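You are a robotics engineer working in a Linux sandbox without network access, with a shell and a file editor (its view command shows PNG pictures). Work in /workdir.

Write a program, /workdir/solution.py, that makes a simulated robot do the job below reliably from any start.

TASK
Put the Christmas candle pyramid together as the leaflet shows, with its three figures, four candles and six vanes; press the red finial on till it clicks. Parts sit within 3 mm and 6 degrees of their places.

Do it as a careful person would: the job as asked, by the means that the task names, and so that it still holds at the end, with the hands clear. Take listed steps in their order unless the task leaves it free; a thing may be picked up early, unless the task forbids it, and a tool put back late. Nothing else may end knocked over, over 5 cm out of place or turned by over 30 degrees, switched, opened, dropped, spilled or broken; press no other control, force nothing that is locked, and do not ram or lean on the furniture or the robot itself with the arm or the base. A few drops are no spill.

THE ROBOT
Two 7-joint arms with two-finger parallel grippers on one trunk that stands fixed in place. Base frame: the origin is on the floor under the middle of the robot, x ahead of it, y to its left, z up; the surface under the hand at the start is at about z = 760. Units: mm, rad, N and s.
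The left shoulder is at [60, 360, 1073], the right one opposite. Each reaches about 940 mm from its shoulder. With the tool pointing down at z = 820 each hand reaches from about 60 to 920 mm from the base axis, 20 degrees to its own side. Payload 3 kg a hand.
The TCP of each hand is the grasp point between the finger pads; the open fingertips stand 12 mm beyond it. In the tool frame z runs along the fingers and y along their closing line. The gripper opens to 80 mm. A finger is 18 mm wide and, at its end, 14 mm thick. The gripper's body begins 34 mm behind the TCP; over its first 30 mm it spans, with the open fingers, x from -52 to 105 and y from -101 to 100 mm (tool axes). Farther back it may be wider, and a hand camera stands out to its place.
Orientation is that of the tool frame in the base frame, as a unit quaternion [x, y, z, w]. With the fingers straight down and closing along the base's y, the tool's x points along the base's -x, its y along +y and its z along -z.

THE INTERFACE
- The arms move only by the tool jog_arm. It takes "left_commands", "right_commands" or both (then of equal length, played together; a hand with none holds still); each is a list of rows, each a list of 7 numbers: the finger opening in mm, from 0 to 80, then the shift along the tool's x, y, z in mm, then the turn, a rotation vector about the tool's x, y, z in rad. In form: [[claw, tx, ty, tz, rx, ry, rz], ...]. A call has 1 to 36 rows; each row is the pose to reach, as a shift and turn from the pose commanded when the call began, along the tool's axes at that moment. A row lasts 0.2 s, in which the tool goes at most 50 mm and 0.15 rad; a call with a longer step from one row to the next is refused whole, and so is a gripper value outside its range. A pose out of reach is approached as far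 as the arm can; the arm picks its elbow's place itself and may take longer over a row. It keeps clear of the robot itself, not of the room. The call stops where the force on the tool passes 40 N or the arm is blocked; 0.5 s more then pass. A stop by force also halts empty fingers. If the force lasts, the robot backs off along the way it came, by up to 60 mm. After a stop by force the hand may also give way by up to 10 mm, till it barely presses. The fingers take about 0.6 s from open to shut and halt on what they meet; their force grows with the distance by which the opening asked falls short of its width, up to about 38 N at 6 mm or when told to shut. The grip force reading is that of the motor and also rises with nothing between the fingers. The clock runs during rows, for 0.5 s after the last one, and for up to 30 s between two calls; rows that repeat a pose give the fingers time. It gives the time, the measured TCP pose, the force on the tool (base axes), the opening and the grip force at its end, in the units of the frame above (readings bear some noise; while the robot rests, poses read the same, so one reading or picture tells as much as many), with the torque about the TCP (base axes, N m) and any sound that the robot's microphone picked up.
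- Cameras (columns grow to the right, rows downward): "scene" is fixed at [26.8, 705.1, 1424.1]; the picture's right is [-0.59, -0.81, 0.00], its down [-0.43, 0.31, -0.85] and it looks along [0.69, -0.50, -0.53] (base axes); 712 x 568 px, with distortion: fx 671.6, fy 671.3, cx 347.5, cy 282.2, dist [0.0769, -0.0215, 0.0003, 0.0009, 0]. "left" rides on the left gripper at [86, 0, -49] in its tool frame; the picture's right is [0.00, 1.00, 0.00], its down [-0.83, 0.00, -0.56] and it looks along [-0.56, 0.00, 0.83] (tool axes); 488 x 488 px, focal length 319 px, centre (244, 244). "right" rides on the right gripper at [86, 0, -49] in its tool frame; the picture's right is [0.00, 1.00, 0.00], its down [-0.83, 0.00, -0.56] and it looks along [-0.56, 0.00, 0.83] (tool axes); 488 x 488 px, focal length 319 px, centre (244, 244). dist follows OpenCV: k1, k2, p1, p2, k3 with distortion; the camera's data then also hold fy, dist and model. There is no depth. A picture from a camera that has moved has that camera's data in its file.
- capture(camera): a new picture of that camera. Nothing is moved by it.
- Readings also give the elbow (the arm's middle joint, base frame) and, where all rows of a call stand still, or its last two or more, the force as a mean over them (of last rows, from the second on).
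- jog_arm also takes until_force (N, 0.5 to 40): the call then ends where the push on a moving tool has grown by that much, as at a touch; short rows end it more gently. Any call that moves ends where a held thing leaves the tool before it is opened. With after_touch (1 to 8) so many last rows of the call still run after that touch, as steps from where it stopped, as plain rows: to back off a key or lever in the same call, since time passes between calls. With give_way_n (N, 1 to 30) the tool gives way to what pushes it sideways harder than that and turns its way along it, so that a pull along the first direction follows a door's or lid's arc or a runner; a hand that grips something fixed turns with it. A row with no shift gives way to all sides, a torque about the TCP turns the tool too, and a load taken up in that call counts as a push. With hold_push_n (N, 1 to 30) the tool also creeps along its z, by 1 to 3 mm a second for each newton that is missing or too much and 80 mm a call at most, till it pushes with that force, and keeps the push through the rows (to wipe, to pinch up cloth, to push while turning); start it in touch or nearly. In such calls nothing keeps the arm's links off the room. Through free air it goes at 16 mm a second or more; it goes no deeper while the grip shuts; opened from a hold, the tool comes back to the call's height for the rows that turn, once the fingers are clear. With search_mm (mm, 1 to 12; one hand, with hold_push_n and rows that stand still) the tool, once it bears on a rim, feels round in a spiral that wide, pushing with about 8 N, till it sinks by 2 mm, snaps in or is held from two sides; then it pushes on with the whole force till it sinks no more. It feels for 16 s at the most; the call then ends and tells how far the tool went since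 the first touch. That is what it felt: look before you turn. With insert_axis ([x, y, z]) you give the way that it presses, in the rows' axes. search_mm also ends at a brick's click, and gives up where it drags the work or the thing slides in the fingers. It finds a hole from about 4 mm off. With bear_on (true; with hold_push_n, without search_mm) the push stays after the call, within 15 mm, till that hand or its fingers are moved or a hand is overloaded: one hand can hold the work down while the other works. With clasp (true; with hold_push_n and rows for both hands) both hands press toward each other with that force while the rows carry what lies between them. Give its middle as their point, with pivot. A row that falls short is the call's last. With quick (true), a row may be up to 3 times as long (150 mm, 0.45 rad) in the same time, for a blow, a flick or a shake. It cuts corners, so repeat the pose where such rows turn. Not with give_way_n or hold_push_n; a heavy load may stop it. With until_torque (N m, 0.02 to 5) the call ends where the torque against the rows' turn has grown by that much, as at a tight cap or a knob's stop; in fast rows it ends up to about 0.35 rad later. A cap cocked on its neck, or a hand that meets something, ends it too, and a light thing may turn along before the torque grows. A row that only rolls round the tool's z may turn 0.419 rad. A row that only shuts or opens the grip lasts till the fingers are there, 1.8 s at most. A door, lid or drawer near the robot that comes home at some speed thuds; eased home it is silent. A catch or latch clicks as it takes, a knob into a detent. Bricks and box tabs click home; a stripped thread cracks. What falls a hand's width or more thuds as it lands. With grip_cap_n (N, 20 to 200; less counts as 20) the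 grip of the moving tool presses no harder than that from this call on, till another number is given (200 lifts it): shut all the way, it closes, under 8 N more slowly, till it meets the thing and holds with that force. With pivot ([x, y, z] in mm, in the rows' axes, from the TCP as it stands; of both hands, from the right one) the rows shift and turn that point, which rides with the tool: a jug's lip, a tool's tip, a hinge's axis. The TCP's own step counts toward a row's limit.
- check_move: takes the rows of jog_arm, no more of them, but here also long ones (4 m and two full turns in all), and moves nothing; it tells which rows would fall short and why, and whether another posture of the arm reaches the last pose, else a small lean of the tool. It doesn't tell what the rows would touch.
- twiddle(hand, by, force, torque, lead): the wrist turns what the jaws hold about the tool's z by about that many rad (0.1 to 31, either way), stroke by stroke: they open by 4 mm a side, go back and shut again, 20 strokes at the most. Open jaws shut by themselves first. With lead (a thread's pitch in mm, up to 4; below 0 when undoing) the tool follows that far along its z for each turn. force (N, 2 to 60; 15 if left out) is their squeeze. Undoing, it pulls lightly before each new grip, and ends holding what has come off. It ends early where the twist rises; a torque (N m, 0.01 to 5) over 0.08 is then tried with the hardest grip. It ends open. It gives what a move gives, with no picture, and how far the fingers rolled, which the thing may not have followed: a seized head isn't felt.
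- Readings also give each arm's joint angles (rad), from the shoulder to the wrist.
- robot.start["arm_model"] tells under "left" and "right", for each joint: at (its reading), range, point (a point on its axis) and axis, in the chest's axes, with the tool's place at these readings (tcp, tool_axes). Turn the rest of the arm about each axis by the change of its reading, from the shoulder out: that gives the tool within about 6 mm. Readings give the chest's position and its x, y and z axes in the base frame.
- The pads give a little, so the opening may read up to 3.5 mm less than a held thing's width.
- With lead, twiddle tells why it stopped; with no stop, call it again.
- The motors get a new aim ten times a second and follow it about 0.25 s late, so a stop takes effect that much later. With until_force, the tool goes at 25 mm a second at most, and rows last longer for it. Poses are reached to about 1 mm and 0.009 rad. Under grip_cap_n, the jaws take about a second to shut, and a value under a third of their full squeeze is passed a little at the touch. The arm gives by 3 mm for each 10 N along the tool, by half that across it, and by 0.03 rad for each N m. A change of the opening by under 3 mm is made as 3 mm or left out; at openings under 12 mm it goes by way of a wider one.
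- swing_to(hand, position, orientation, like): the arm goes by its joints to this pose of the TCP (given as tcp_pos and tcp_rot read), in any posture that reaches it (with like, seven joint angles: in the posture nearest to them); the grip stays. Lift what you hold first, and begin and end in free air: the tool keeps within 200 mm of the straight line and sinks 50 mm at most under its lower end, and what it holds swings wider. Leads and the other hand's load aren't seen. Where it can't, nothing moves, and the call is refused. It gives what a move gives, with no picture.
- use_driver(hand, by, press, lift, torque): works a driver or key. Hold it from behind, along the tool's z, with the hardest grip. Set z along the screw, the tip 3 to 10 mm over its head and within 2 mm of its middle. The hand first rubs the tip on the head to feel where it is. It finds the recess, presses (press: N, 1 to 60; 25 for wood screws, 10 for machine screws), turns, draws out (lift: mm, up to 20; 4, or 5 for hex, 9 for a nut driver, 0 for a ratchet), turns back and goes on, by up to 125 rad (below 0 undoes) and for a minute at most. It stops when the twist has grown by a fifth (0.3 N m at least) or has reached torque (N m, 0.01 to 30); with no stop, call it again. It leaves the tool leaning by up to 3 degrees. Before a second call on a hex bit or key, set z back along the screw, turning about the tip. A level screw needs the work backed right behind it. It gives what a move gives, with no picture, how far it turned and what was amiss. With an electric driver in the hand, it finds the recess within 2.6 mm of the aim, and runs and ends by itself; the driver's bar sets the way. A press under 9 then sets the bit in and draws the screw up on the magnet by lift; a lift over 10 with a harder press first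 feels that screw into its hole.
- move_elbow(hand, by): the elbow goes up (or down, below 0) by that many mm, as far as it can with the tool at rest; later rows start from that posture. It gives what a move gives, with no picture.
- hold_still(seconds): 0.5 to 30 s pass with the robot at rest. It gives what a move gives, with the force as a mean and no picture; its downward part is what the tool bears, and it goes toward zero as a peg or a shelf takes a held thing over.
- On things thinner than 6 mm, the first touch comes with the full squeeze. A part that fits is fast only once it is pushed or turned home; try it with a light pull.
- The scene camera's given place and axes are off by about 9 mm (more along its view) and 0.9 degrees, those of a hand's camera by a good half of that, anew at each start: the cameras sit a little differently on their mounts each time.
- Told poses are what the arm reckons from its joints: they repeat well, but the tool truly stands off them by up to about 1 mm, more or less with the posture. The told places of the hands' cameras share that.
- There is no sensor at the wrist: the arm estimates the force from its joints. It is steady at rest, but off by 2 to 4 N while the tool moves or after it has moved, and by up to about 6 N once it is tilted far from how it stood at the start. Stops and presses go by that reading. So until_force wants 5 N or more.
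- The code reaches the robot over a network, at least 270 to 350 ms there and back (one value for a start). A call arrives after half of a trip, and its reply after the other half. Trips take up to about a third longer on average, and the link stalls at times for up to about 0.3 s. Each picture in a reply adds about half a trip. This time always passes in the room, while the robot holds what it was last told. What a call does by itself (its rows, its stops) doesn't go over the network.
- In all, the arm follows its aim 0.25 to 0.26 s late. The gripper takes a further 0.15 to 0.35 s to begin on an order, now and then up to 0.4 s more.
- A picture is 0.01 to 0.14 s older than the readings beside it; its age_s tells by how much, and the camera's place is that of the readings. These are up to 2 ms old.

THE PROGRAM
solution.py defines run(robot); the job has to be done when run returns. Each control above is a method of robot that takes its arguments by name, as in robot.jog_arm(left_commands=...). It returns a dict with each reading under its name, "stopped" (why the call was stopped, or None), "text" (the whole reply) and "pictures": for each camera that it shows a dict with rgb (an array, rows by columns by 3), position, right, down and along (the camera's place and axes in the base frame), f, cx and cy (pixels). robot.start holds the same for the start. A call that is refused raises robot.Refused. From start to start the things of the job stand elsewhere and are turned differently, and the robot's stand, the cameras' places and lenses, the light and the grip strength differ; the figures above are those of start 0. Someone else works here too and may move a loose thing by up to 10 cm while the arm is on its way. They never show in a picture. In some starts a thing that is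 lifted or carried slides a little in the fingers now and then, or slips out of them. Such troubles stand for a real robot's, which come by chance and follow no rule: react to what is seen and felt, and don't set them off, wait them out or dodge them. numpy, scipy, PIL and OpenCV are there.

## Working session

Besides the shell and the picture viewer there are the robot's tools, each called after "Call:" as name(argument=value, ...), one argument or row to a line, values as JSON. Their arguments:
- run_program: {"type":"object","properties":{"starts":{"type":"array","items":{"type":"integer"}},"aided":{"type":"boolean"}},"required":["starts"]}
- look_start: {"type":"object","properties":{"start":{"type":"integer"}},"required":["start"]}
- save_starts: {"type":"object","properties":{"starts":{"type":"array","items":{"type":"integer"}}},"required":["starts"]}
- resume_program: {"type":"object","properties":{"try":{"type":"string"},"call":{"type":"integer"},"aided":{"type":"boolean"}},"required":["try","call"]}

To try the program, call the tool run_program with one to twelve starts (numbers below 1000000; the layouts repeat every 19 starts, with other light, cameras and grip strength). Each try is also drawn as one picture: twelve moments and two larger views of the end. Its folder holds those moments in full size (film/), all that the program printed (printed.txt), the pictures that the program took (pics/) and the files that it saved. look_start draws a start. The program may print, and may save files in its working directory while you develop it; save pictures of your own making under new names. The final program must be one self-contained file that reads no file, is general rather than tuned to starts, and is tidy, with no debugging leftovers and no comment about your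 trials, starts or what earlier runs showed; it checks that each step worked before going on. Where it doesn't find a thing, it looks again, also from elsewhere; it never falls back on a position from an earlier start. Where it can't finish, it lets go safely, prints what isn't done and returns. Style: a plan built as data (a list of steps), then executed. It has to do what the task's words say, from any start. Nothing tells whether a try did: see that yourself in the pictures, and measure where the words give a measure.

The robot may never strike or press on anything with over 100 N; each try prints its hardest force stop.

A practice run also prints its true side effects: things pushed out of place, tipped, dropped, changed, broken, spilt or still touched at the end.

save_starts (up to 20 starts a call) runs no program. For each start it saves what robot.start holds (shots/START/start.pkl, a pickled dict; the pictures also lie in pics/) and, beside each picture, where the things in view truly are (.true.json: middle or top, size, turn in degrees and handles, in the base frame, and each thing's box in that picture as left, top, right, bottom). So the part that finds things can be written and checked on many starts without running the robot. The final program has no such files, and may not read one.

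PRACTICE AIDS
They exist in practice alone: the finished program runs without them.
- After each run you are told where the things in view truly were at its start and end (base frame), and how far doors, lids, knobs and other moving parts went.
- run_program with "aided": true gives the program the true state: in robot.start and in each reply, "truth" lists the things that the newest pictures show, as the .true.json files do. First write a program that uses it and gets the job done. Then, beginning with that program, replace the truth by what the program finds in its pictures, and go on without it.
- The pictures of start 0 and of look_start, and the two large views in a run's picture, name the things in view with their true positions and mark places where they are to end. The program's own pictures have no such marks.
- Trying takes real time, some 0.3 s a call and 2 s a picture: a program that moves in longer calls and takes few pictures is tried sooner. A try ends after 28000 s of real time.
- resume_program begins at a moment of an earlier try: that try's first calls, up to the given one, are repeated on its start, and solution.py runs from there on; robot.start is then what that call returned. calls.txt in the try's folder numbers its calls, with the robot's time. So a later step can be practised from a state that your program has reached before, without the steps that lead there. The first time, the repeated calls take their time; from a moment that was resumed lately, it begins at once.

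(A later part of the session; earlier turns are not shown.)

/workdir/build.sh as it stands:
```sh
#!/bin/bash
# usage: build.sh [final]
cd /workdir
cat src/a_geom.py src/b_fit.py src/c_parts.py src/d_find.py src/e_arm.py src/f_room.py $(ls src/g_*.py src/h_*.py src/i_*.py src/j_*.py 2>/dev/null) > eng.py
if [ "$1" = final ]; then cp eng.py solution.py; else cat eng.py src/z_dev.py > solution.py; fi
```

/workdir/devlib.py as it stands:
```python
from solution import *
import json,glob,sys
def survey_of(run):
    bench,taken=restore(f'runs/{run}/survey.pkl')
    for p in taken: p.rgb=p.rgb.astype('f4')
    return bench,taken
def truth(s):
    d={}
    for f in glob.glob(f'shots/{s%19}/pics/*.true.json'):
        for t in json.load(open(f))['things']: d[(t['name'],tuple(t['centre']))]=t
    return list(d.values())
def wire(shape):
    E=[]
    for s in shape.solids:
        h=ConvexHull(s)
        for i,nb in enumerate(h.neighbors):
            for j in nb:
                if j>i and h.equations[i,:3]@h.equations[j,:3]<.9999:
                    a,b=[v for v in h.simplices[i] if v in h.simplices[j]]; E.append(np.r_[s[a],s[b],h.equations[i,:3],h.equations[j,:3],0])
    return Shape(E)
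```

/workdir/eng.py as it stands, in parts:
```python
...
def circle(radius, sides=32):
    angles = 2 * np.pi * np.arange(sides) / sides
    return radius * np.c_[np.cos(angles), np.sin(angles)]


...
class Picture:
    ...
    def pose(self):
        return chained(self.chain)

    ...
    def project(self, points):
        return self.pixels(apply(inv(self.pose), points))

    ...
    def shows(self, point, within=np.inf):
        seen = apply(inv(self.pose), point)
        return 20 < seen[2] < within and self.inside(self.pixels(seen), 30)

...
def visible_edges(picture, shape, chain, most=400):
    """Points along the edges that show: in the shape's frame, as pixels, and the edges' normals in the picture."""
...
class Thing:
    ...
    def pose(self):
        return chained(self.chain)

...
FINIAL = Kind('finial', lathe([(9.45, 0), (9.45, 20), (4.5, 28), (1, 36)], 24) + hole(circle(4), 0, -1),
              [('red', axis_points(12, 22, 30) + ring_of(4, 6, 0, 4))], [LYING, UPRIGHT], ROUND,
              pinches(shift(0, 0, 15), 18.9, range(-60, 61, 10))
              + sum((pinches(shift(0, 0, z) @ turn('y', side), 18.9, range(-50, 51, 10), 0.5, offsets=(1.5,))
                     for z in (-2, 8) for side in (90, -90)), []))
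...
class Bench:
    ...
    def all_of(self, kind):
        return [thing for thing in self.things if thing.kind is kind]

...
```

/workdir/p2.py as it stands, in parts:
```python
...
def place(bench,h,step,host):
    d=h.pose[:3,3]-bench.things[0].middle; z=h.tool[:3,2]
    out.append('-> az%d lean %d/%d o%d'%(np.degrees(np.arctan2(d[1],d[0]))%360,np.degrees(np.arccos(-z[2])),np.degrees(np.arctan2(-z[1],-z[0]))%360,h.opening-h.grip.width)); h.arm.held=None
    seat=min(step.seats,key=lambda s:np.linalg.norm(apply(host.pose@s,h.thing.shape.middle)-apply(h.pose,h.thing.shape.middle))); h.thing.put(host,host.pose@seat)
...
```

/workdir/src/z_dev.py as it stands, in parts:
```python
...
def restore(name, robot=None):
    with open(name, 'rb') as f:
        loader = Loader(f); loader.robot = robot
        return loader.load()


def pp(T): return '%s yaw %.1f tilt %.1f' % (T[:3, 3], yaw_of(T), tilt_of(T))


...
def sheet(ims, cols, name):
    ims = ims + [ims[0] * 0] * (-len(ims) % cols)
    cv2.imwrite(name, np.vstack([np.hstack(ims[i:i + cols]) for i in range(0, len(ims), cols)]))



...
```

```bash
cd /workdir && cat src/b_fit.py src/d_find.py
```

```text
# ---------------------------------------------------------------- matching shapes with pictures

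class Guess:
    """A pose that pictures may correct: how far off it may be, along and about its own axes (mm, degrees)."""

    def __init__(self, pose, spread=None):
        self.pose = pose.copy()
        self.trust(spread)

    def trust(self, spread):
        self.prior = self.pose.copy()
        self.spread = None
        if spread is not None:
            spread = np.repeat(spread, 6 // len(spread)).astype(float)
            self.spread = np.r_[spread[:3], np.radians(spread[3:])]
        return self


def chained(chain):
    pose = np.eye(4)
    for guess in chain:
        pose = pose @ guess.pose
    return pose


class Picture:
    """A hand camera's picture; chain leads from the base frame to the camera.

    hands and covers are what may be in its way, each as a shape and its chain; cast is its colour cast."""

    def __init__(self, data, chain, hands=(), covers=(), cast=(0, 0, 0)):
        self.rgb = cv2.GaussianBlur(np.asarray(data['rgb'], np.float32), (0, 0), 0.6)
        self.focal, self.centre = data['f'], np.array([data['cx'], data['cy']]) - 0.5
        self.size = np.array(self.rgb.shape[1::-1])
        self.chain, self.hands, self.covers, self.cast = list(chain), list(hands), list(covers), cast

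    @property
    def pose(self):
        return chained(self.chain)

    def pixels(self, seen):
        """Where points, given in the camera's frame, show."""
        return self.centre + self.focal * seen[..., :2] / np.maximum(seen[..., 2:], 1)

    def project(self, points):
        return self.pixels(apply(inv(self.pose), points))

    def on_level(self, pixels, z):
        pixels, pose = np.atleast_2d(pixels), self.pose
        rays = np.c_[(pixels - self.centre) / self.focal, np.ones(len(pixels))] @ pose[:3, :3].T
        return pose[:3, 3] + rays * (z - pose[2, 3]) / np.minimum(rays[:, 2:], -1e-3)

    def inside(self, pixels, margin=3):
        return ((pixels > margin) & (pixels < self.size - 1 - margin)).all(-1)

    def shows(self, point, within=np.inf):
        seen = apply(inv(self.pose), point)
        return 20 < seen[2] < within and self.inside(self.pixels(seen), 30)

    def sample(self, pixels, layer=None):
        pixels = np.asarray(pixels, np.float32)
        return cv2.remap(self.rgb if layer is None else layer, pixels[..., 0], pixels[..., 1], cv2.INTER_LINEAR,
                         borderMode=cv2.BORDER_REPLICATE)

    def covered(self, points, but=None):
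        hidden, eye = np.zeros(len(points), bool), self.pose[:3, 3]
        for shape, chain in self.hands + self.covers:
            if chain[-1] is not but:
                back = inv(chained(chain))
                hidden |= shape.hides(apply(back, eye), apply(back, points), 0.7)
        return hidden


def visible_edges(picture, shape, chain, most=400):
    """Points along the edges that show: in the shape's frame, as pixels, and the edges' normals in the picture."""
    placed = chained(chain)
    view = inv(picture.pose) @ placed
    eye, e = inv(view)[:3, 3], shape.edges
    sight = unit(eye - (e[:, :3] + e[:, 3:6]) / 2)
    facing_a, facing_b = (sight * e[:, 6:9]).sum(1), (sight * e[:, 9:12]).sum(1)
    e = e[((facing_a > 0) != (facing_b > 0)) | ((e[:, 12] > 0) & (np.minimum(facing_a, facing_b) > 0.1))]
    start, end = apply(view, e[:, :3]), apply(view, e[:, 3:6])
    run = picture.pixels(end) - picture.pixels(start)
    lengths = np.minimum(np.linalg.norm(run, axis=1), 600) * (np.minimum(start[:, 2], end[:, 2]) > 20)
    total = np.cumsum(np.r_[0, lengths])
    marks = np.arange(0.5, total[-1], max(2.0, total[-1] / most))
    which = np.searchsorted(total, marks, side='right') - 1
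    points = e[which, :3] + ((marks - total[which]) / lengths[which])[:, None] * (e[which, 3:6] - e[which, :3])
    pixels = picture.pixels(apply(view, points))
    normals = unit(run[which] @ [[0, 1.0], [-1.0, 0]])
    shows = picture.inside(pixels)
    if shape.solids:
        shows[shows] = ~shape.hides(eye, points[shows], -0.15)
    shows[shows] = ~picture.covered(apply(placed, points[shows]), chain[-1])
    return points[shows], pixels[shows], normals[shows]


def edge_offsets(picture, pixels, normals, reach):
    """How far along each normal the likeliest edge lies, and how clear it is (0 to 1)."""
    steps = np.arange(-np.ceil(reach) - 1.5, np.ceil(reach) + 1.6, 0.5)
    lines = pixels[:, None] + steps[:, None] * normals[:, None]
    along = (normals @ [[0, 1.0], [-1.0, 0]])[:, None]
    colours = (picture.sample(lines - along) + picture.sample(lines) + picture.sample(lines + along)) / 3
    slope = np.linalg.norm(colours[:, 2:] - colours[:, :-2], axis=2)
    before, here, after = slope[:, :-2], slope[:, 1:-1], slope[:, 2:]
    offsets = steps[2:-2] + 0.25 * (before - after) / np.minimum(before - 2 * here + after, -1e-6)
    contrast = here / (60 + colours[:, 2:-2].mean(2))
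    clear = np.where((here > before) & (here >= after), contrast ** 2 / (contrast ** 2 + 0.06 ** 2), 0)
    best = np.argmax(np.minimum(contrast, 0.5) ** 0.3 * clear * np.exp(-(steps[2:-2] / reach) ** 2), axis=1)
    rows = np.arange(len(pixels))
    return np.clip(offsets[rows, best], -reach - 1, reach + 1), clear[rows, best]


def rates(picture, chain, points, normals, columns):
    """How the edge points move along their normals with each guess that is free."""
    camera, world = picture.pose, apply(chained(chain), points)
    seen = apply(inv(camera), world)
    pull = np.c_[normals, -(normals * seen[:, :2]).sum(1) / seen[:, 2]] * picture.focal / seen[:, 2:]
    pull = pull @ camera[:3, :3].T
    table = np.zeros((len(points), 6 * len(columns)))
    for sign, links in ((1, chain), (-1, picture.chain)):
        pose = np.eye(4)
        for guess in links:
            pose = pose @ guess.pose
            if guess in columns:
                local = pull @ pose[:3, :3]
                table[:, columns[guess]:columns[guess] + 6] += sign * np.c_[
                    local, np.cross(apply(inv(pose), world), local)]
    return table


def fit(sightings, reaches=(4, 3, 2, 1.5, 1.5), most=400):
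    """Corrects all free guesses till the shapes' edges lie on those in the pictures.

    A sighting is (picture, shape, chain). Gives the share of each one's edges that match, and their counts."""
    free = list({guess: 0 for picture, _, chain in sightings for guess in picture.chain + list(chain)
                 if guess.spread is not None})
    columns = {guess: 6 * k for k, guess in enumerate(free)}
    stiffness = np.concatenate([guess.spread for guess in free] + [[]]) ** -2.0
    shares, counts = np.zeros(len(sightings)), np.zeros(len(sightings))
    for reach in reaches:
        tables, offsets, clears, owners = [], [], [], []
        for k, (picture, shape, chain) in enumerate(sightings):
            points, pixels, normals = visible_edges(picture, shape, chain, most)
            counts[k] = len(points)
            if len(points):
                offset, clear = edge_offsets(picture, pixels, normals, reach)
                tables.append(rates(picture, chain, points, normals, columns))
                offsets.append(offset), clears.append(clear), owners.append(np.full(len(points), k))
        if not tables:
            break
        table, offset, clear, owner = map(np.concatenate, (tables, offsets, clears, owners))
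        strayed = np.concatenate([to_vector(inv(guess.prior) @ guess.pose) for guess in free] + [[]])
        step, miss = np.zeros(len(strayed)), offset
        for width in (reach, reach / 2, reach / 3, reach / 4) if free else ():
            weight = 2.0 * clear / (1 + (miss / width) ** 2) ** 2 / max(1.0, reach / 2) ** 2
            step = np.linalg.solve(table.T @ (table * weight[:, None]) + np.diag(stiffness),
                                   table.T @ (weight * offset) - stiffness * strayed)
            miss = offset - table @ step
        for guess, column in columns.items():
            guess.pose = guess.pose @ from_vector(step[column:column + 6])
        shares = np.bincount(owner, clear * np.exp(-(miss / 0.9) ** 2), len(sightings)) / np.maximum(counts, 1)
    return shares, counts


# ---------------------------------------------------------------- finding things

SHADES = [  # the colour; log(red / green), log(blue / green) and log(green); their spreads
    ('table', (0.38, -0.42, 4.35), (0.04, 0.08, 0.25)), ('table', (0.31, -0.27, 4.55), (0.04, 0.07, 0.2)),
    ('table', (0.22, -0.13, 4.8), (0.05, 0.07, 0.2)),
    ('grey', (0.07, -0.06, 4.45), (0.045, 0.045, 0.35)), ('white', (-0.04, 0.04, 5.2), (0.04, 0.04, 0.3)),
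    ('brown', (0.48, -0.34, 3.95), (0.06, 0.08, 0.3)), ('brown', (0.41, -0.24, 4.35), (0.05, 0.05, 0.22)),
    ('brown', (0.33, -0.14, 4.47), (0.05, 0.05, 0.2)),
    ('pale', (0.21, -0.35, 4.5), (0.045, 0.06, 0.3)), ('pale', (0.16, -0.27, 5.0), (0.04, 0.05, 0.22)),
    ('pale', (0.12, -0.19, 5.27), (0.04, 0.05, 0.16)),
    ('brass', (0.30, -1.0, 4.3), (0.10, 0.28, 0.45)), ('dark', (0.50, -0.35, 2.5), (0.30, 0.30, 0.5)),
    ('red', (1.15, -0.05, 3.65), (0.32, 0.12, 0.5)), ('green', (-0.60, -0.40, 4.45), (0.18, 0.12, 0.5))]
CELL = 2.0
SURE, LIKELY, DOUBTFUL = 0.7, 0.55, 0.35


def log_colours(rgb):
    logs = np.log(rgb + 4)
    return np.stack([logs[..., 0] - logs[..., 1], logs[..., 2] - logs[..., 1], logs[..., 1]], -1)


@functools.lru_cache(maxsize=48)
def colour_maps(picture):
    """For each colour, how likely each pixel has it (0 to 255). Dark is what is darker than all round it."""
    features = log_colours(picture.rgb) - np.float32(picture.cast)
    odds = np.stack([-0.5 * (((features - np.float32(mean)) / np.float32(spread)) ** 2).sum(-1)
                     - np.float32(np.log(np.prod(spread))) for _, mean, spread in SHADES])
    odds = np.exp(odds - odds.max(0))
    odds *= 255 / odds.sum(0)
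    names = np.array([name for name, _, _ in SHADES])
    maps = {name: odds[names == name].sum(0) for name in set(names)}
    sunk = cv2.morphologyEx(np.log(picture.rgb[..., 0] + 8), cv2.MORPH_BLACKHAT, np.ones((27, 27), np.uint8))
    maps['dark'] = np.clip((sunk - 0.25) / 0.4, 0, 1) * 255
    return {name: layer.astype(np.uint8) for name, layer in maps.items()}


def outline_mask(picture, things):
    """Where the things, each a shape and its chain, show in the picture."""
    mask = np.zeros(picture.rgb.shape[:2], np.uint8)
    for shape, chain in things:
        view = inv(picture.pose) @ chained(chain)
        for solid in shape.solids:
            seen = apply(view, solid)
            if seen[:, 2].max() > 20:
                pixels = np.clip(picture.pixels(np.c_[seen[:, :2], np.maximum(seen[:, 2], 5)]), -2e4, 2e4)
                cv2.fillConvexPoly(mask, cv2.convexHull(np.round(pixels).astype(np.int32)), 1)
    return cv2.dilate(mask, np.ones((3, 3), np.uint8))


class Evidence:
    """What several pictures say of the colour at points in space, leaving out what known things account for."""

    def __init__(self, pictures, known, low, high):
        self.known, self.low, self.maps, self.layers = known, np.array(low, float), {}, {}
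        self.size = np.ceil((np.array(high) - low) / CELL).astype(int)
        spots = np.dstack(np.meshgrid(*[self.low[k] + CELL * np.arange(self.size[k]) for k in (0, 1)], TABLE + 10))
        weights = {}
        for picture in pictures:
            seen = apply(inv(picture.pose), spots)
            weights[picture] = np.float32((seen[..., 2] > 30) * np.minimum(1, 330 / np.linalg.norm(seen, axis=-1)) ** 4)
            weights[picture][~picture.inside(picture.pixels(seen), -150)] = 0
        self.weights = {picture: weight for picture, weight in weights.items() if (weight > 0.3).mean() > 0.02}

    def told(self, picture, colours):
        """The picture's odds for the colours, and where it has a say."""
        if (picture, colours) not in self.maps:
            alike = [(thing.shape, thing.chain) for thing in self.known if thing.kind.colours & set(colours.split())]
            clear = 1 - outline_mask(picture, picture.hands + alike)
            self.maps[picture, colours] = np.dstack([sum(map(colour_maps(picture).get, colours.split())) * clear, 255 * clear])
        return self.maps[picture, colours]

    def layer(self, colours, level):
        """The evidence for the colours over a level plane."""
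        if (colours, level) not in self.layers:
            total = np.zeros((*self.size[::-1], 2), np.float32)
            for picture, weight in self.weights.items():
                plane = inv(picture.pose)[:3] @ [[CELL, 0, self.low[0]], [0, CELL, self.low[1]],
                                                 [0, 0, TABLE + 3.0 * level], [0, 0, 1]]
                lens = np.array([[picture.focal, 0, picture.centre[0]], [0, picture.focal, picture.centre[1]], [0, 0, 1]])
                total += weight[..., None] * cv2.warpPerspective(self.told(picture, colours), lens @ plane, tuple(self.size),
                                                                 flags=cv2.INTER_LINEAR | cv2.WARP_INVERSE_MAP)
            self.layers[colours, level] = (total[..., 0] + 5) / (total[..., 1] + 25)
        return self.layers[colours, level]

    def at(self, colours, spots, offset):
        """The evidence at a point's offset from each of the spots, which are (x, y)."""
        cells = np.clip(np.round((spots + offset[:2] - self.low) / CELL).astype(int), 0, self.size - 1)
        return self.layer(colours, round((offset[2] - TABLE) / 3))[cells[:, 1], cells[:, 0]]

    def score(self, groups, pose, spots):
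        """How well the groups of points agree with the pictures, with the pose moved to each of the spots."""
        means = [np.mean([self.at(colours, spots, point) for point in apply(pose, points)], axis=0)
                 for colours, points in groups]
        return np.mean(means[:-1], axis=0) - 0.7 * means[-1]


@functools.lru_cache(maxsize=None)
def template(kind, which):
    """A kind's marks for one of its rests, and last the points round it that should differ in colour."""
    rest, (colours, inner) = kind.rests[which], kind.marks[-1]
    if kind.border:
        return kind.marks + [(colours, np.array(kind.border, float))]
    inner, skin = apply(rest, inner), cKDTree(apply(rest, kind.shape.skin(max(2, kind.shape._prepare().radius / 40)))[:, :2])
    outer = []
    for point, way in itertools.product(inner, circle(1, 4)):
        steps = point[:2] + np.arange(2, 24)[:, None] * way
        outside = steps[skin.query(steps)[0] > 4.5]
        outer += [np.r_[step, point[2]] for step in outside[:1]]
    outer = np.array(outer or [inner.mean(0) + (2 * kind.shape.radius, 0, 0)])
    return kind.marks + [(colours, apply(inv(rest), outer[::len(outer) // 24 + 1]))]


def apart(kind, a, b):
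    """How far two poses of a kind are from being the same, in mm at its corners."""
    corners = kind.shape._prepare().corners[::len(kind.shape.corners) // 12 + 1]
    moved = np.einsum('sij,pj->spi', (b @ np.array(kind.spins))[:, :3], np.c_[corners, np.ones(len(corners))])
    return np.linalg.norm(moved - apply(a, corners), axis=2).max(1).min()


def proposals(kind, evidence, heights, most):
    """The poses at which the colours suit the kind best, at most so many for each of its rests."""
    found = []
    for which, height in itertools.product(range(len(kind.rests)), heights):
        groups, rest = template(kind, which), shift(0, 0, TABLE + height) @ kind.rests[which]
        anchor = apply(rest, groups[0][1][0])
        rest = shift(*-anchor[:2]) @ rest
        layer = evidence.layer(groups[0][0], round((anchor[2] - TABLE) / 3))
        stride = 1 + int(np.sqrt((layer > 0.25).sum() / 8000))
        spots = evidence.low + CELL * stride * np.argwhere(layer[::stride, ::stride] > 0.25)[:, ::-1]
        if not len(spots):
            continue
        repeats = sum(spin[2, 2] > 0 for spin in kind.spins) if rest[2, 2] > 0.99 else 1
        step = min(15.0, 180 / kind.shape.radius + 1)
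        for yaw in np.arange(0, 360 / repeats - 1e-6, step):
            scores = evidence.score(groups, turn('z', yaw) @ rest, spots)
            for _ in range(8):
                best = scores.argmax()
                if scores[best] < 0.25:
                    break
                found.append((scores[best], which, shift(*spots[best]) @ turn('z', yaw) @ rest))
                scores[np.linalg.norm(spots - spots[best], axis=1) < 14] = 0
    chosen = []
    for _, which, pose in sorted(found, key=lambda item: -item[0]):
        middle = apply(pose, kind.shape.middle)
        rivals = [other for rest, spot, other in chosen if rest == which and np.linalg.norm(spot - middle) < 30]
        if (len(rivals) < (8 if kind is TURNTABLE else 4) and sum(rest == which for rest, _, _ in chosen) < most
                and all(apart(kind, pose, other) > 8 for other in rivals)):
            chosen.append((which, middle, pose))
    return [(which, pose) for which, _, pose in chosen]


def match(shape, chain, pictures, reaches=(6, 5, 4, 3, 2, 1.5), most=120):
    """Fits the free guesses of a shape's chain to the pictures that show it best; gives the share that matches."""
    counts = [len(visible_edges(picture, shape, chain, 1000)[0]) for picture in pictures]
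    best = [pictures[k] for k in np.argsort(counts)[::-1][:5] if counts[k] > 8]
    shares, counts = fit([(picture, shape, chain) for picture in best], reaches, most)
    return (shares @ counts) / (counts.sum() + 10)


def grounded(kind, pose):
    """Takes out the error in height of a thing that rests on the table or a mat; what isn't a part lies level too."""
    if not kind.grips:
        return shift(*pose[:2, 3], TABLE + kind.heights[0]) @ turn('z', yaw_of(pose)) @ kind.rests[0]
    lowest = apply(pose, kind.shape.corners)[:, 2].min() - TABLE
    error = min((lowest - height for height in kind.heights if height != 5), key=abs)
    return shift(0, 0, -error) @ pose if abs(error) < 3.5 else pose


def settle(kind, pose, pictures):
    """Fits a thing first as resting level, then as free to lean; gives its pose and the share that matches."""
    middle = shift(*apply(pose, kind.shape.middle))
    chain = [Guess(middle, (8, 8, 2, 3, 3, 12)), Guess(inv(middle) @ pose)]
    share = match(kind.shape, chain, pictures, (7, 6, 5, 4))
    if share > 0.08:
        chain[0].trust((4, 8) if kind.grips else (4, 4, 1, 0.3, 0.3, 3))
        share = match(kind.shape, chain, pictures, (4, 3, 2, 1.5))
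    return grounded(kind, chained(chain)), share


def overlap(a, b):
    return np.linalg.norm(a.middle - b.middle) < min(30, a.shape.radius)


def candidates(kind, pictures, known, low, high, count=1, heights=None):
    """The likeliest new things of a kind between two corners (x, y), best first, each with its score."""
    margin = 2 * kind.shape.radius
    evidence = Evidence(pictures, known, np.subtract(low, margin), np.add(high, margin))
    found = []
    for which, pose in proposals(kind, evidence, heights or kind.heights, 6 + 2 * count):
        pose, share = settle(kind, pose, pictures)
        thing = Thing(kind, pose)
        thing.score = share + 0.5 * evidence.score(template(kind, which), pose, np.zeros((1, 2)))[0]
        if (thing.middle[:2] > low).all() and (thing.middle[:2] < high).all():
            found.append(thing)
    chosen = []
    for thing in sorted(found, key=lambda thing: -thing.score):
        if not any(overlap(thing, other) for other in chosen + [other for other in known if other.kind is kind]):
            chosen.append(thing)
    return chosen
```

```bash
cd /workdir && cat src/g_survey.py; ls runs/006_start0/pics runs; ls start0/pics
```

```text
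# ---------------------------------------------------------------- calibrating the cameras and surveying the table

NEAR, FAR = 535, 1030
LEFT_KIT = [(MAT, 1), (PIN_RACK, 1), (TURNTABLE, 1), (CANDLE, 4), (PILLAR, 2), (SPINDLE, 1), (SPRUCE, 2), (BEAR, 1)]
LEFT_SPOTS = [(620, 100, 0), (650, 260, 0), (650, 420, 0), (760, 460, 0), (850, 400, 90), (850, 380, 90), (850, 250, 40)]
RIGHT_SPOTS = [(620, -100, 0), (650, -260, 0), (650, -420, 0), (760, -470, 0), (880, -400, 0), (880, -230, 0),
               (760, -300, 0), (760, -200, 0)]
WHOLE_HALF = [(x, y, TABLE) for x, y in ((630, -60), (630, -280), (630, -500), (850, -500), (850, -300), (850, -120))]
RIGHT_KIT = [(MAT, 1), (VANE_RACK, 1), (HUB, 1), (BEAM, 1), (VANE, 6), (FINIAL, 1)]


def own_pads(pictures):
    return [(picture, PAD, chain) for picture in pictures for shape, chain in picture.hands
            if shape is FINGER and chain[0] is picture.chain[0]]


def calibrate_on_pads(arm, pictures):
    """Finds the camera's place on the hand, and its colour cast, from the open fingers in its pictures."""
    offsets = np.mgrid[-15:15.1:0.8, -15:15.1:0.8, -27:27.1:1.5].reshape(3, -1).T.astype(np.float32)
    arm.mount.pose, scores = CAMERA, 0
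    for picture, shape, chain in own_pads(pictures):
        points, _, normals = visible_edges(picture, shape, chain, 60)
        slopes = np.dstack(np.gradient(np.log(cv2.GaussianBlur(picture.rgb.mean(2), (0, 0), 1.0) + 30))[::-1])
        seen = apply(inv(picture.pose) @ chained(chain), points).astype(np.float32)
        found = [picture.sample(picture.pixels(seen - part[:, None]), slopes) for part in np.array_split(offsets, 4)]
        scores = scores + np.minimum(np.abs((np.vstack(found) * normals).sum(-1)), 0.1).mean(1)
    arm.mount.pose = CAMERA @ shift(*offsets[scores.argmax()])
    shanks = [apply(pose, (x, 7, z)) for pose in finger_poses(arm.width) for x in (-5, -2, 2, 5) for z in (-10, -12)]
    colours = np.vstack([picture.sample(picture.project(apply(chained(picture.chain[:-1]), shanks))[None])[0]
                         for picture in pictures])
    arm.cast[:2] = np.median(log_colours(colours), axis=0)[:2] - (-0.065, 0.075)


def calibrate_on_base(arm, base, pictures, slack):
    """Refines the camera's place and axes so that all its views of the base agree; gives the share that matches."""
    for count in range(1, len(pictures) + 1):
        arm.mount.trust((1.5, 0.7))
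        arm.bias.trust((1.5, 0.01))
        base.play.trust(slack)
        for picture in pictures:
            picture.chain[0].trust((0.4, 0.03))
        shares, _ = fit([(picture, base.shape, base.chain) for picture in pictures[:count]] + own_pads(pictures[:2]),
                        (10, 8, 6, 4, 3, 2, 1.5))
    for guess in [arm.mount, arm.bias, base.play] + [picture.chain[0] for picture in pictures]:
        guess.trust(None)
    spots = apply(base.pose, ring_of(24, 35, 0, 18) + ring_of(24, 60, 0, 18))
    wood = np.median([log_colours(picture.sample(picture.project(spots)[None])) for picture in pictures], axis=(0, 1, 2))
    arm.cast += (wood - (0.415, -0.22, 4.38) - arm.cast) * (0.5, 0.5, 0.8)
    return shares[:len(pictures)].min()


def square_round(middle, half):
    return np.add(middle, at_height(rectangle(2 * half, 2 * half), 0))


def take_in(bench, pictures, things):
    """Adds things to the bench, and to what the pictures show."""
    bench.things += things
    for picture in pictures:
        picture.covers = picture.covers + [(thing.shape, thing.chain) for thing in things]


def find_base(bench):
    """Finds the base and calibrates both cameras on it; gives the pictures that this took."""
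    left, right = bench.arms
    pictures = []
    for arm in (right, left):
        first = bench.look(arm)
        bench.park(arm)
        calibrate_on_pads(arm, [first, bench.look(arm)])
    for y in (50, 300, -150):
        pictures += bench.look_round(left, square_round((780, y, TABLE), 100), 450, 1)
        for base in candidates(BASE, pictures, [], (NEAR, -600), (FAR, 600))[:1]:
            if base.score > 0.3:
                views = bench.look_round(left, square_round(base.middle, 80), 280, 4)
                if calibrate_on_base(left, base, views, (10, 10, 0.05, 0.01, 0.01, 5)) > 0.4:
                    bench.park(left)
                    more = bench.look_round(right, square_round(base.middle, 80), 280, 4)
                    if calibrate_on_base(right, base, more, (0.5, 0.5, 0.05, 0.01, 0.01, 0.1)) < 0.4:
                        raise Trouble('the right camera could not be calibrated')
                    base.put(None, min((base.pose @ spin for spin in BASE.spins), key=lambda pose: -pose[0, 1]),
                             slack=(0.2, 0.2, 0.02, 0.01, 0.01, 0.05))
                    take_in(bench, pictures + views + more, [base])
                    return pictures + views + more
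    raise Trouble('the base was not found')


def look_closer(bench, point, half=40, span=200, count=2):
    """Pictures of a place, by the arm that is nearer to it if that one can get there."""
    arms = sorted(bench.arms, key=lambda arm: (bool(arm.held), np.linalg.norm(point - SHOULDER * mirror(arm.side)[:3])))
    for arm in arms:
        with contextlib.suppress(Trouble):
            return bench.look_round(arm, square_round(point, half), span, count)
    return []


def sweep(bench, pictures, arm, spots):
    """Looks at each of the spots, from where it has not been seen yet."""
    for spot in spots:
        with contextlib.suppress(Trouble):
            earlier = [picture.pose for picture in pictures if picture.shows(spot, 450)]
            bench.watch(arm, square_round(spot, 80), 300, earlier[-4:], elevation=55 - (spot[2] - TABLE) / 4)
            pictures.append(bench.look(arm))
    bench.park(arm)


def seek(bench, pictures, kind, count, low, high, heights=None):
    """Adds so many things of a kind between two corners to the bench.

    It looks closer at what is doubtful, and all over the table again for what is missing."""
    found, inspected, sweeps = [], [np.zeros(3)], 0
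    while len(found) < count:
        things = candidates(kind, pictures, bench.things, low, high, count - len(found), heights)
        bar = max([SURE] + [thing.score + 0.05 for thing in things[count - len(found):]])
        fresh = [thing for thing in things if np.linalg.norm(inspected - thing.middle, axis=1).min() > 30]
        sure = [thing for thing in things[:count - len(found)] if thing.score > (bar if thing in fresh else LIKELY)]
        doubtful = [thing for thing in fresh if thing.score > DOUBTFUL][:2]
        take_in(bench, pictures, sure)
        found += sure
        if sure:
            continue
        if doubtful and len(inspected) < 5 * (sweeps + 1):
            for thing in doubtful:
                pictures += look_closer(bench, thing.middle, thing.shape.radius, max(200, 2 * thing.shape.radius))
                inspected.append(thing.middle)
        elif sweeps < 2:
            low, high, sweeps = np.minimum(low, (NEAR, -650)), np.maximum(high, (FAR, 750)), sweeps + 1
            for arm in bench.arms:
                sweep(bench, pictures, arm, np.array(WHOLE_HALF) * mirror(arm.side)[:3])
        else:
            raise Trouble(f'a {kind.name} was not found')
    return found


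def survey(bench):
    """Finds all the parts and what holds them."""
    pictures = find_base(bench)
    y = bench.all_of(BASE)[0].middle[1]
    for arm, spots in zip(bench.arms[::-1], (RIGHT_SPOTS, LEFT_SPOTS)):
        sweep(bench, pictures, arm, np.add(spots, (0, y, TABLE)))
    for kit, low, high in (([(LEAFLET, 1)], (850, y - 300), (1200, y + 300)), (RIGHT_KIT, (NEAR, y - 600), (FAR, y + 150)),
                           (LEFT_KIT, (NEAR, y - 100), (FAR, y + 600))):
        for kind, count in kit:
            seek(bench, pictures, kind, count, low, high)
    bench.fixed.remove(UNSEEN)
runs:
002_start1
003_start0
004_start0
005_start0
006_start0
007_start0
008_start0
009_start11
009_start13
009_start15
009_start2
009_start5
009_start6
010_start0
011_start13
012_start23
013_start20
013_start22
013_start25
013_start27
013_start34
013_start37
014_start13
015_start23
016_start23
017_start23
018_start23

runs/006_start0/pics:
000_left.json
000_left.png
000_right.json
000_right.png
000_scene.json
000_scene.png
008_left.json
008_left.png
010_left.json
010_left.png
013_left.json
013_left.png
015_left.json
015_left.png
017_left.json
017_left.png
020_left.json
020_left.png
022_left.json
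022_left.png
024_left.json
024_left.png
027_left.json
027_left.png
029_left.json
029_left.png
031_left.json
031_left.png
034_left.json
034_left.png
000_left.json
000_left.png
000_right.json
000_right.png
000_scene.json
000_scene.png
```

View /workdir/start0/pics/000_scene.png

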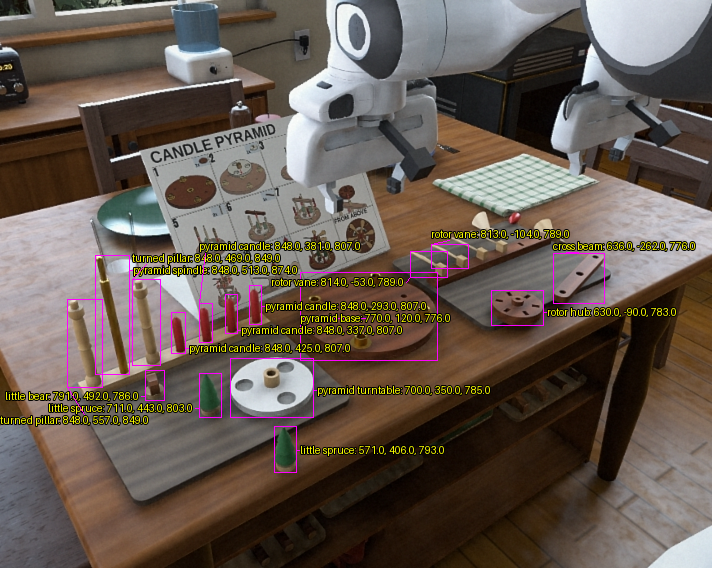

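```bash
cd /workdir && cat tools_montage.py && ls tmp | head -100 && cat runs/017_start23/log.txt | head -80
```

```text
import sys, cv2, numpy as np
def montage(files, cols, out, scale=1.0, labels=None):
    ims=[cv2.imread(f) if isinstance(f,str) else f for f in files]
    ims=[cv2.resize(i,None,fx=scale,fy=scale,interpolation=cv2.INTER_AREA if scale<1 else cv2.INTER_CUBIC) for i in ims]
    h=max(i.shape[0] for i in ims); w=max(i.shape[1] for i in ims)
    rows=(len(ims)+cols-1)//cols
    M=np.zeros((rows*h,cols*w,3),np.uint8)
    for k,i in enumerate(ims):
        i=i.copy()
        if labels: cv2.putText(i,str(labels[k]),(5,20),cv2.FONT_HERSHEY_SIMPLEX,0.6,(0,255,255),2)
        M[(k//cols)*h:(k//cols)*h+i.shape[0],(k%cols)*w:(k%cols)*w+i.shape[1]]=i
    cv2.imwrite(out,M)
if __name__=='__main__':
    out=sys.argv[1]; cols=int(sys.argv[2]); sc=float(sys.argv[3])
    montage(sys.argv[4:],cols,out,sc,[f.split('/')[-1][:-4] for f in sys.argv[4:]])
a.png
b.png
ba0.pkl
bench20.pkl
bench22.pkl
bench23.pkl
bench25.pkl
bench27.pkl
bench34.pkl
bench37.pkl
col.pkl
k.py
m0.pkl
m9.pkl
o1.txt
o2.txt
s20.png
s22.png
s23.png
s25.png
s27.png
s34.png
s37.png
sc0.png
sc1.png
sc2.png
 154   293s choose spruce cost 1.8 [666.99 431.72 772.29] yaw -3.9 tilt 0.7 l[w23 o39 at [-1  0 34] lean 21 az 95]  -> l[w23 o39 at [-1  0 34] lean 20 az 110]
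 155   296s     l swing_to   tcp [ 753.7  247.4 1009.1] F [ 0.3 -1.8  1.2] w 24.4 
 156   299s     l swing_to   tcp [664.3 456.6 871.8] F [-1.9 -2.3 -1.2] w 24.4 
 157   299s   track spruce  [0.68] n2 [667.07 430.25 770.87] yaw -5.0 tilt 0.1
 158   302s     l jog_arm 7  tcp [665.6 437.7 826. ] F [-0.4 -1.8  0.4] w 39.3 
 159   302s   track spruce  [0.71] n2 [666.86 430.48 770.93] yaw -4.8 tilt 0.1
 160   304s     l jog_arm 5 {'until_force': 12} tcp [666.9 430.6 805.9] F [-0.1  0.3 -0.3] w 39.3 
 161   306s     l jog_arm 1  tcp [666.8 430.8 805.9] F [ 0.   0.1 -0.4] w 23.2 
 162   308s     l jog_arm 4  tcp [667.2 432.8 835.6] F [-0.5 -0.8 -2.3] w 23.2 
 163   308s   track spruce  [0.75] n2 in hand [ 1.17  0.04 -0.24 -0.16 -0.26 -0.16]
 163   308s choose spruce cost 0.9 [667.35 432.14 801.93] yaw -83.8 tilt 0.9 inhand  -> l[w24 o40 at [ 0  0 34] lean 20 az 110]
 164   310s     l swing_to   tcp [756.7 270.7 974.7] F [ 0.2 -1.  -1.7] w 23.2 
 165   312s     l swing_to   tcp [781.4  78.8 984.1] F [-2.  -0.2 -0.2] w 23.2 
 166   314s     r swing_to   tcp [762.7 -26.5 882.8] F [ 0.9 -1.2  1.3] w 79.9 
 168   314s   track spruce  [0.78 0.9 ] n2 in hand [ 1.25  0.05 -0.28 -0.16 -0.35 -0.32] on host [-59.4   11.26 167.29  -0.07  -0.03  20.08]
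 169   320s     l jog_arm 20  tcp [790.5  53.5 831.9] F [-0.5 -0.9 -0.5] w 23.2 
 171   320s   track spruce  [0.81 0.82] n2 in hand [ 1.32  0.05 -0.33 -0.18 -0.3  -0.56] on host [-34.23  19.74  14.96  -0.11   0.18  20.32]
 172   323s     l jog_arm 4  tcp [791.1  53.1 831. ] F [-1.1 -0.3  0.2] w 23.2 
 174   323s   track spruce  [0.79 0.82] n2 in hand [ 1.31  0.04 -0.33 -0.29 -0.29 -0.77] on host [-34.24  20.27  14.09  -0.07   0.23  20.06]
 175   326s     l jog_arm 4  tcp [790.3  54.1 831.9] F [-1.3 -2.  -1.4] w 23.2 
 177   326s   track spruce  [0.81 0.82] n2 in hand [ 1.24  0.02 -0.25 -0.49 -0.41 -1.29] on host [-34.57  20.    14.91   0.11  -0.36  20.63]
 178   330s     l jog_arm 9 {'until_force': 7} tcp [790.8  54.  821.8] F [-0.9  0.5  0.2] w 23.2 
 180   330s   track spruce  [0.8  0.82] n2 in hand [ 1.24  0.   -0.2  -0.6  -0.19 -1.68] on host [-34.67  20.08   5.3    1.19   1.25  20.54]
 181   335s     l jog_arm 14  tcp [776.7  93.  935.4] F [-1.   0.2 -0.2] w 40.2 
 183   335s   track spruce  [0.75 0.87] n2 [790.34  54.34 786.8 ] yaw 62.0 tilt 0.5 on host [-35.02  20.21   5.07   0.75   0.02 151.95]
 183   335s CHECKPOINT 3 call 183 real 47
 183   335s choose spruce cost 4.3 [792.64 399.71 772.93] yaw -4.6 tilt 0.2 l[w17 o33 at [ 2  0 49] lean 40 az 216]  -> l[w17 o33 at [ 2  0 49] lean 40 az 220]
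 184   340s     l swing_to   tcp [764.  379.2 859.5] F [1.7 1.7 1. ] w 40.2 
 185   340s   track spruce LOST [0.39] n2 [792.64 399.71 772.93] yaw -4.6 tilt 0.2
 186   343s     l swing_to   tcp [695.1 422.7 936.7] F [-0.6  0.2  0.2] w 40.2 
 188   347s     l swing_to   tcp [744.8 284.1 919. ] F [0.1 1.  0.2] w 40.2 
 190   351s     l swing_to   tcp [815.9 464.2 953.4] F [ 0.1 -0.1 -1.2] w 40.2 
 191   351s seek spruce [('0.88', [793, 400, 804], 0)]
 191   351s choose spruce cost 4.3 [793.14 400.15 771.16] yaw 5.3 tilt 0.2 l[w17 o33 at [ 2  0 49] lean 40 az 215]  -> l[w17 o33 at [ 2  0 49] lean 40 az 220]
 192   357s     l swing_to   tcp [764.1 379.3 927.5] F [1.  1.4 1.2] w 40.2 
 193   358s     l swing_to   tcp [763.9 379.8 858.5] F [-0.3 -0.2  1.5] w 40.2 
 194   358s   track spruce LOST [0.38] n2 [793.14 400.15 771.16] yaw 5.3 tilt 0.2
 195   361s     l swing_to   tcp [695.4 423.8 937.2] F [ 0.  -0.7 -2.3] w 40.2 
 197   365s     l swing_to   tcp [746.1 284.4 918.8] F [-1.8 -0.6  0.5] w 40.2 
 199   369s     l swing_to   tcp [816.4 463.2 953.2] F [-1.3 -0.1 -1.4] w 40.2 
 200   369s seek spruce [('0.91', [793, 400, 804], 0)]
 200   369s choose spruce cost 4.3 [793.04 400.02 771.42] yaw 3.5 tilt 0.1 l[w17 o33 at [ 2  0 49] lean 40 az 213]  -> l[w17 o33 at [ 2  0 49] lean 40 az 220]
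 201   375s     l swing_to   tcp [762.8 380.6 928.8] F [ 0.1 -1.6  0.5] w 40.2 
 202   376s     l swing_to   tcp [763.1 380.8 858.8] F [-1.2 -1.3  0.4] w 40.2 
 203   376s   track spruce LOST [0.37] n2 [793.04 400.02 771.42] yaw 3.5 tilt 0.1
 204   379s     l swing_to   tcp [695.1 423.4 937.3] F [ 1.   0.  -1.3] w 40.2 
 206   383s     l swing_to   tcp [745.4 284.4 918.2] F [-1.1  1.2  0. ] w 40.2 
 208   387s     l swing_to   tcp [816.4 463.6 953.9] F [-1.7 -0.8 -0.8] w 40.2 
 209   387s seek spruce [('0.87', [793, 400, 804], 0)]
 209   387s choose spruce cost 4.3 [793.03 400.06 771.36] yaw 3.8 tilt 0.3 l[w17 o33 at [ 2  0 49] lean 40 az 214]  -> l[w17 o33 at [ 2  0 49] lean 40 az 220]
 210   393s     l swing_to   tcp [763.7 380.3 928.1] F [-1.7  0.2  2. ] w 40.2 
 211   394s     l swing_to   tcp [763.3 380.1 858.4] F [-1.1 -0.1  1.5] w 40.2 
 212   394s   track spruce LOST [0.37] n2 [793.03 400.06 771.36] yaw 3.8 tilt 0.3
 213   398s     l swing_to   tcp [694.7 423.1 936.4] F [-0.1 -0.2 -1.4] w 40.2 
 215   401s     l swing_to   tcp [745.2 284.5 918.4] F [0.4 0.1 1. ] w 40.2 
 217   406s     l swing_to   tcp [816.3 462.6 953.4] F [-1.7 -1.2  0. ] w 40.2 
 218   406s seek spruce [('0.87', [793, 400, 804], 0)]
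 218   406s choose spruce cost 4.3 [793.   400.05 771.49] yaw 3.0 tilt 0.4 l[w17 o33 at [ 2  0 49] lean 40 az 213]  -> l[w17 o33 at [ 2  0 49] lean 40 az 220]
 219   412s     l swing_to   tcp [762.6 380.2 927.8] F [0.6 1.3 1.9] w 40.2 
 220   414s     l swing_to   tcp [762.5 380.5 857.9] F [ 0.  -0.6  0.2] w 40.2 
 221   414s   track spruce LOST [0.37] n2 [793.   400.05 771.49] yaw 3.0 tilt 0.4
```

```bash
cd /workdir && sed -i 's/np.arccos(-z\[2\])/np.arccos(np.clip(-z[2],-1,1))/' p2.py src/z_dev.py && cat > fin1.py <<'E'
from devlib import *
ims=[]
for run,s in (('012_start23',23),('013_start25',25),('013_start27',27),('013_start34',34),('013_start37',37),('013_start20',20),('013_start22',22)):
    b,taken=survey_of(run)
    bench=restore(f'tmp/bench{s}.pkl'); bench=bench[0] if type(bench) is tuple else bench
    f=bench.all_of(FINIAL)[0]; print(s,pp(f.pose),f.middle,f.score)
    ps=sorted([p for p in taken if p.shows(f.middle,600)],key=lambda p:np.linalg.norm(p.pose[:3,3]-f.middle))[:4]
    for p in ps+[ps[-1]]*(4-len(ps)):
        c=p.project(f.middle); sc=5; w=200
        M=np.array([[sc,0,w/2-c[0]*sc],[0,sc,w/2-c[1]*sc]])
        im=cv2.warpAffine(np.ascontiguousarray(p.rgb.astype('u1')[...,::-1]),M,(w,w),flags=cv2.INTER_CUBIC)
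        im=(255*(im/255.)**.7).astype('u1'); im2=im.copy()
        for q in visible_edges(p,f.shape,f.chain,900)[1]: cv2.circle(im2,tuple(int(v) for v in M@np.r_[q,1]),1,(0,255,0),-1)
        ims+= [im,im2]
sheet(ims,8,'tmp/a.png')
E
./build.sh; python fin1.py
```

```text
23 [ 901.07 -188.31  769.33] yaw 132.4 tilt 64.7 [ 888.62 -177.84  777.04] 0.7286337792519706
25 [ 907.94 -304.92  769.31] yaw 90.6 tilt 88.2 [ 893.05 -294.82  769.87] 0.9912045773144559
27 [ 910.21 -270.28  767.71] yaw 165.4 tilt 82.5 [ 892.69 -266.88  770.05] 0.7213500939500619
34 [ 718.46 -322.2   779.26] yaw -7.3 tilt 90.3 [ 702.51 -330.55  779.15] 1.048439466513809
37 [ 675.   -391.11  779.43] yaw 37.3 tilt 89.4 [ 688.47 -403.05  779.62] 1.0591854365549764
20 [ 869.28 -487.27  779.11] yaw 70.0 tilt 88.9 [ 885.95 -480.5   779.45] 0.9751456402110023
22 [ 743.   -438.91  778.77] yaw -125.6 tilt 89.3 [ 725.05 -437.59  779.  ] 1.0081746874430242
```

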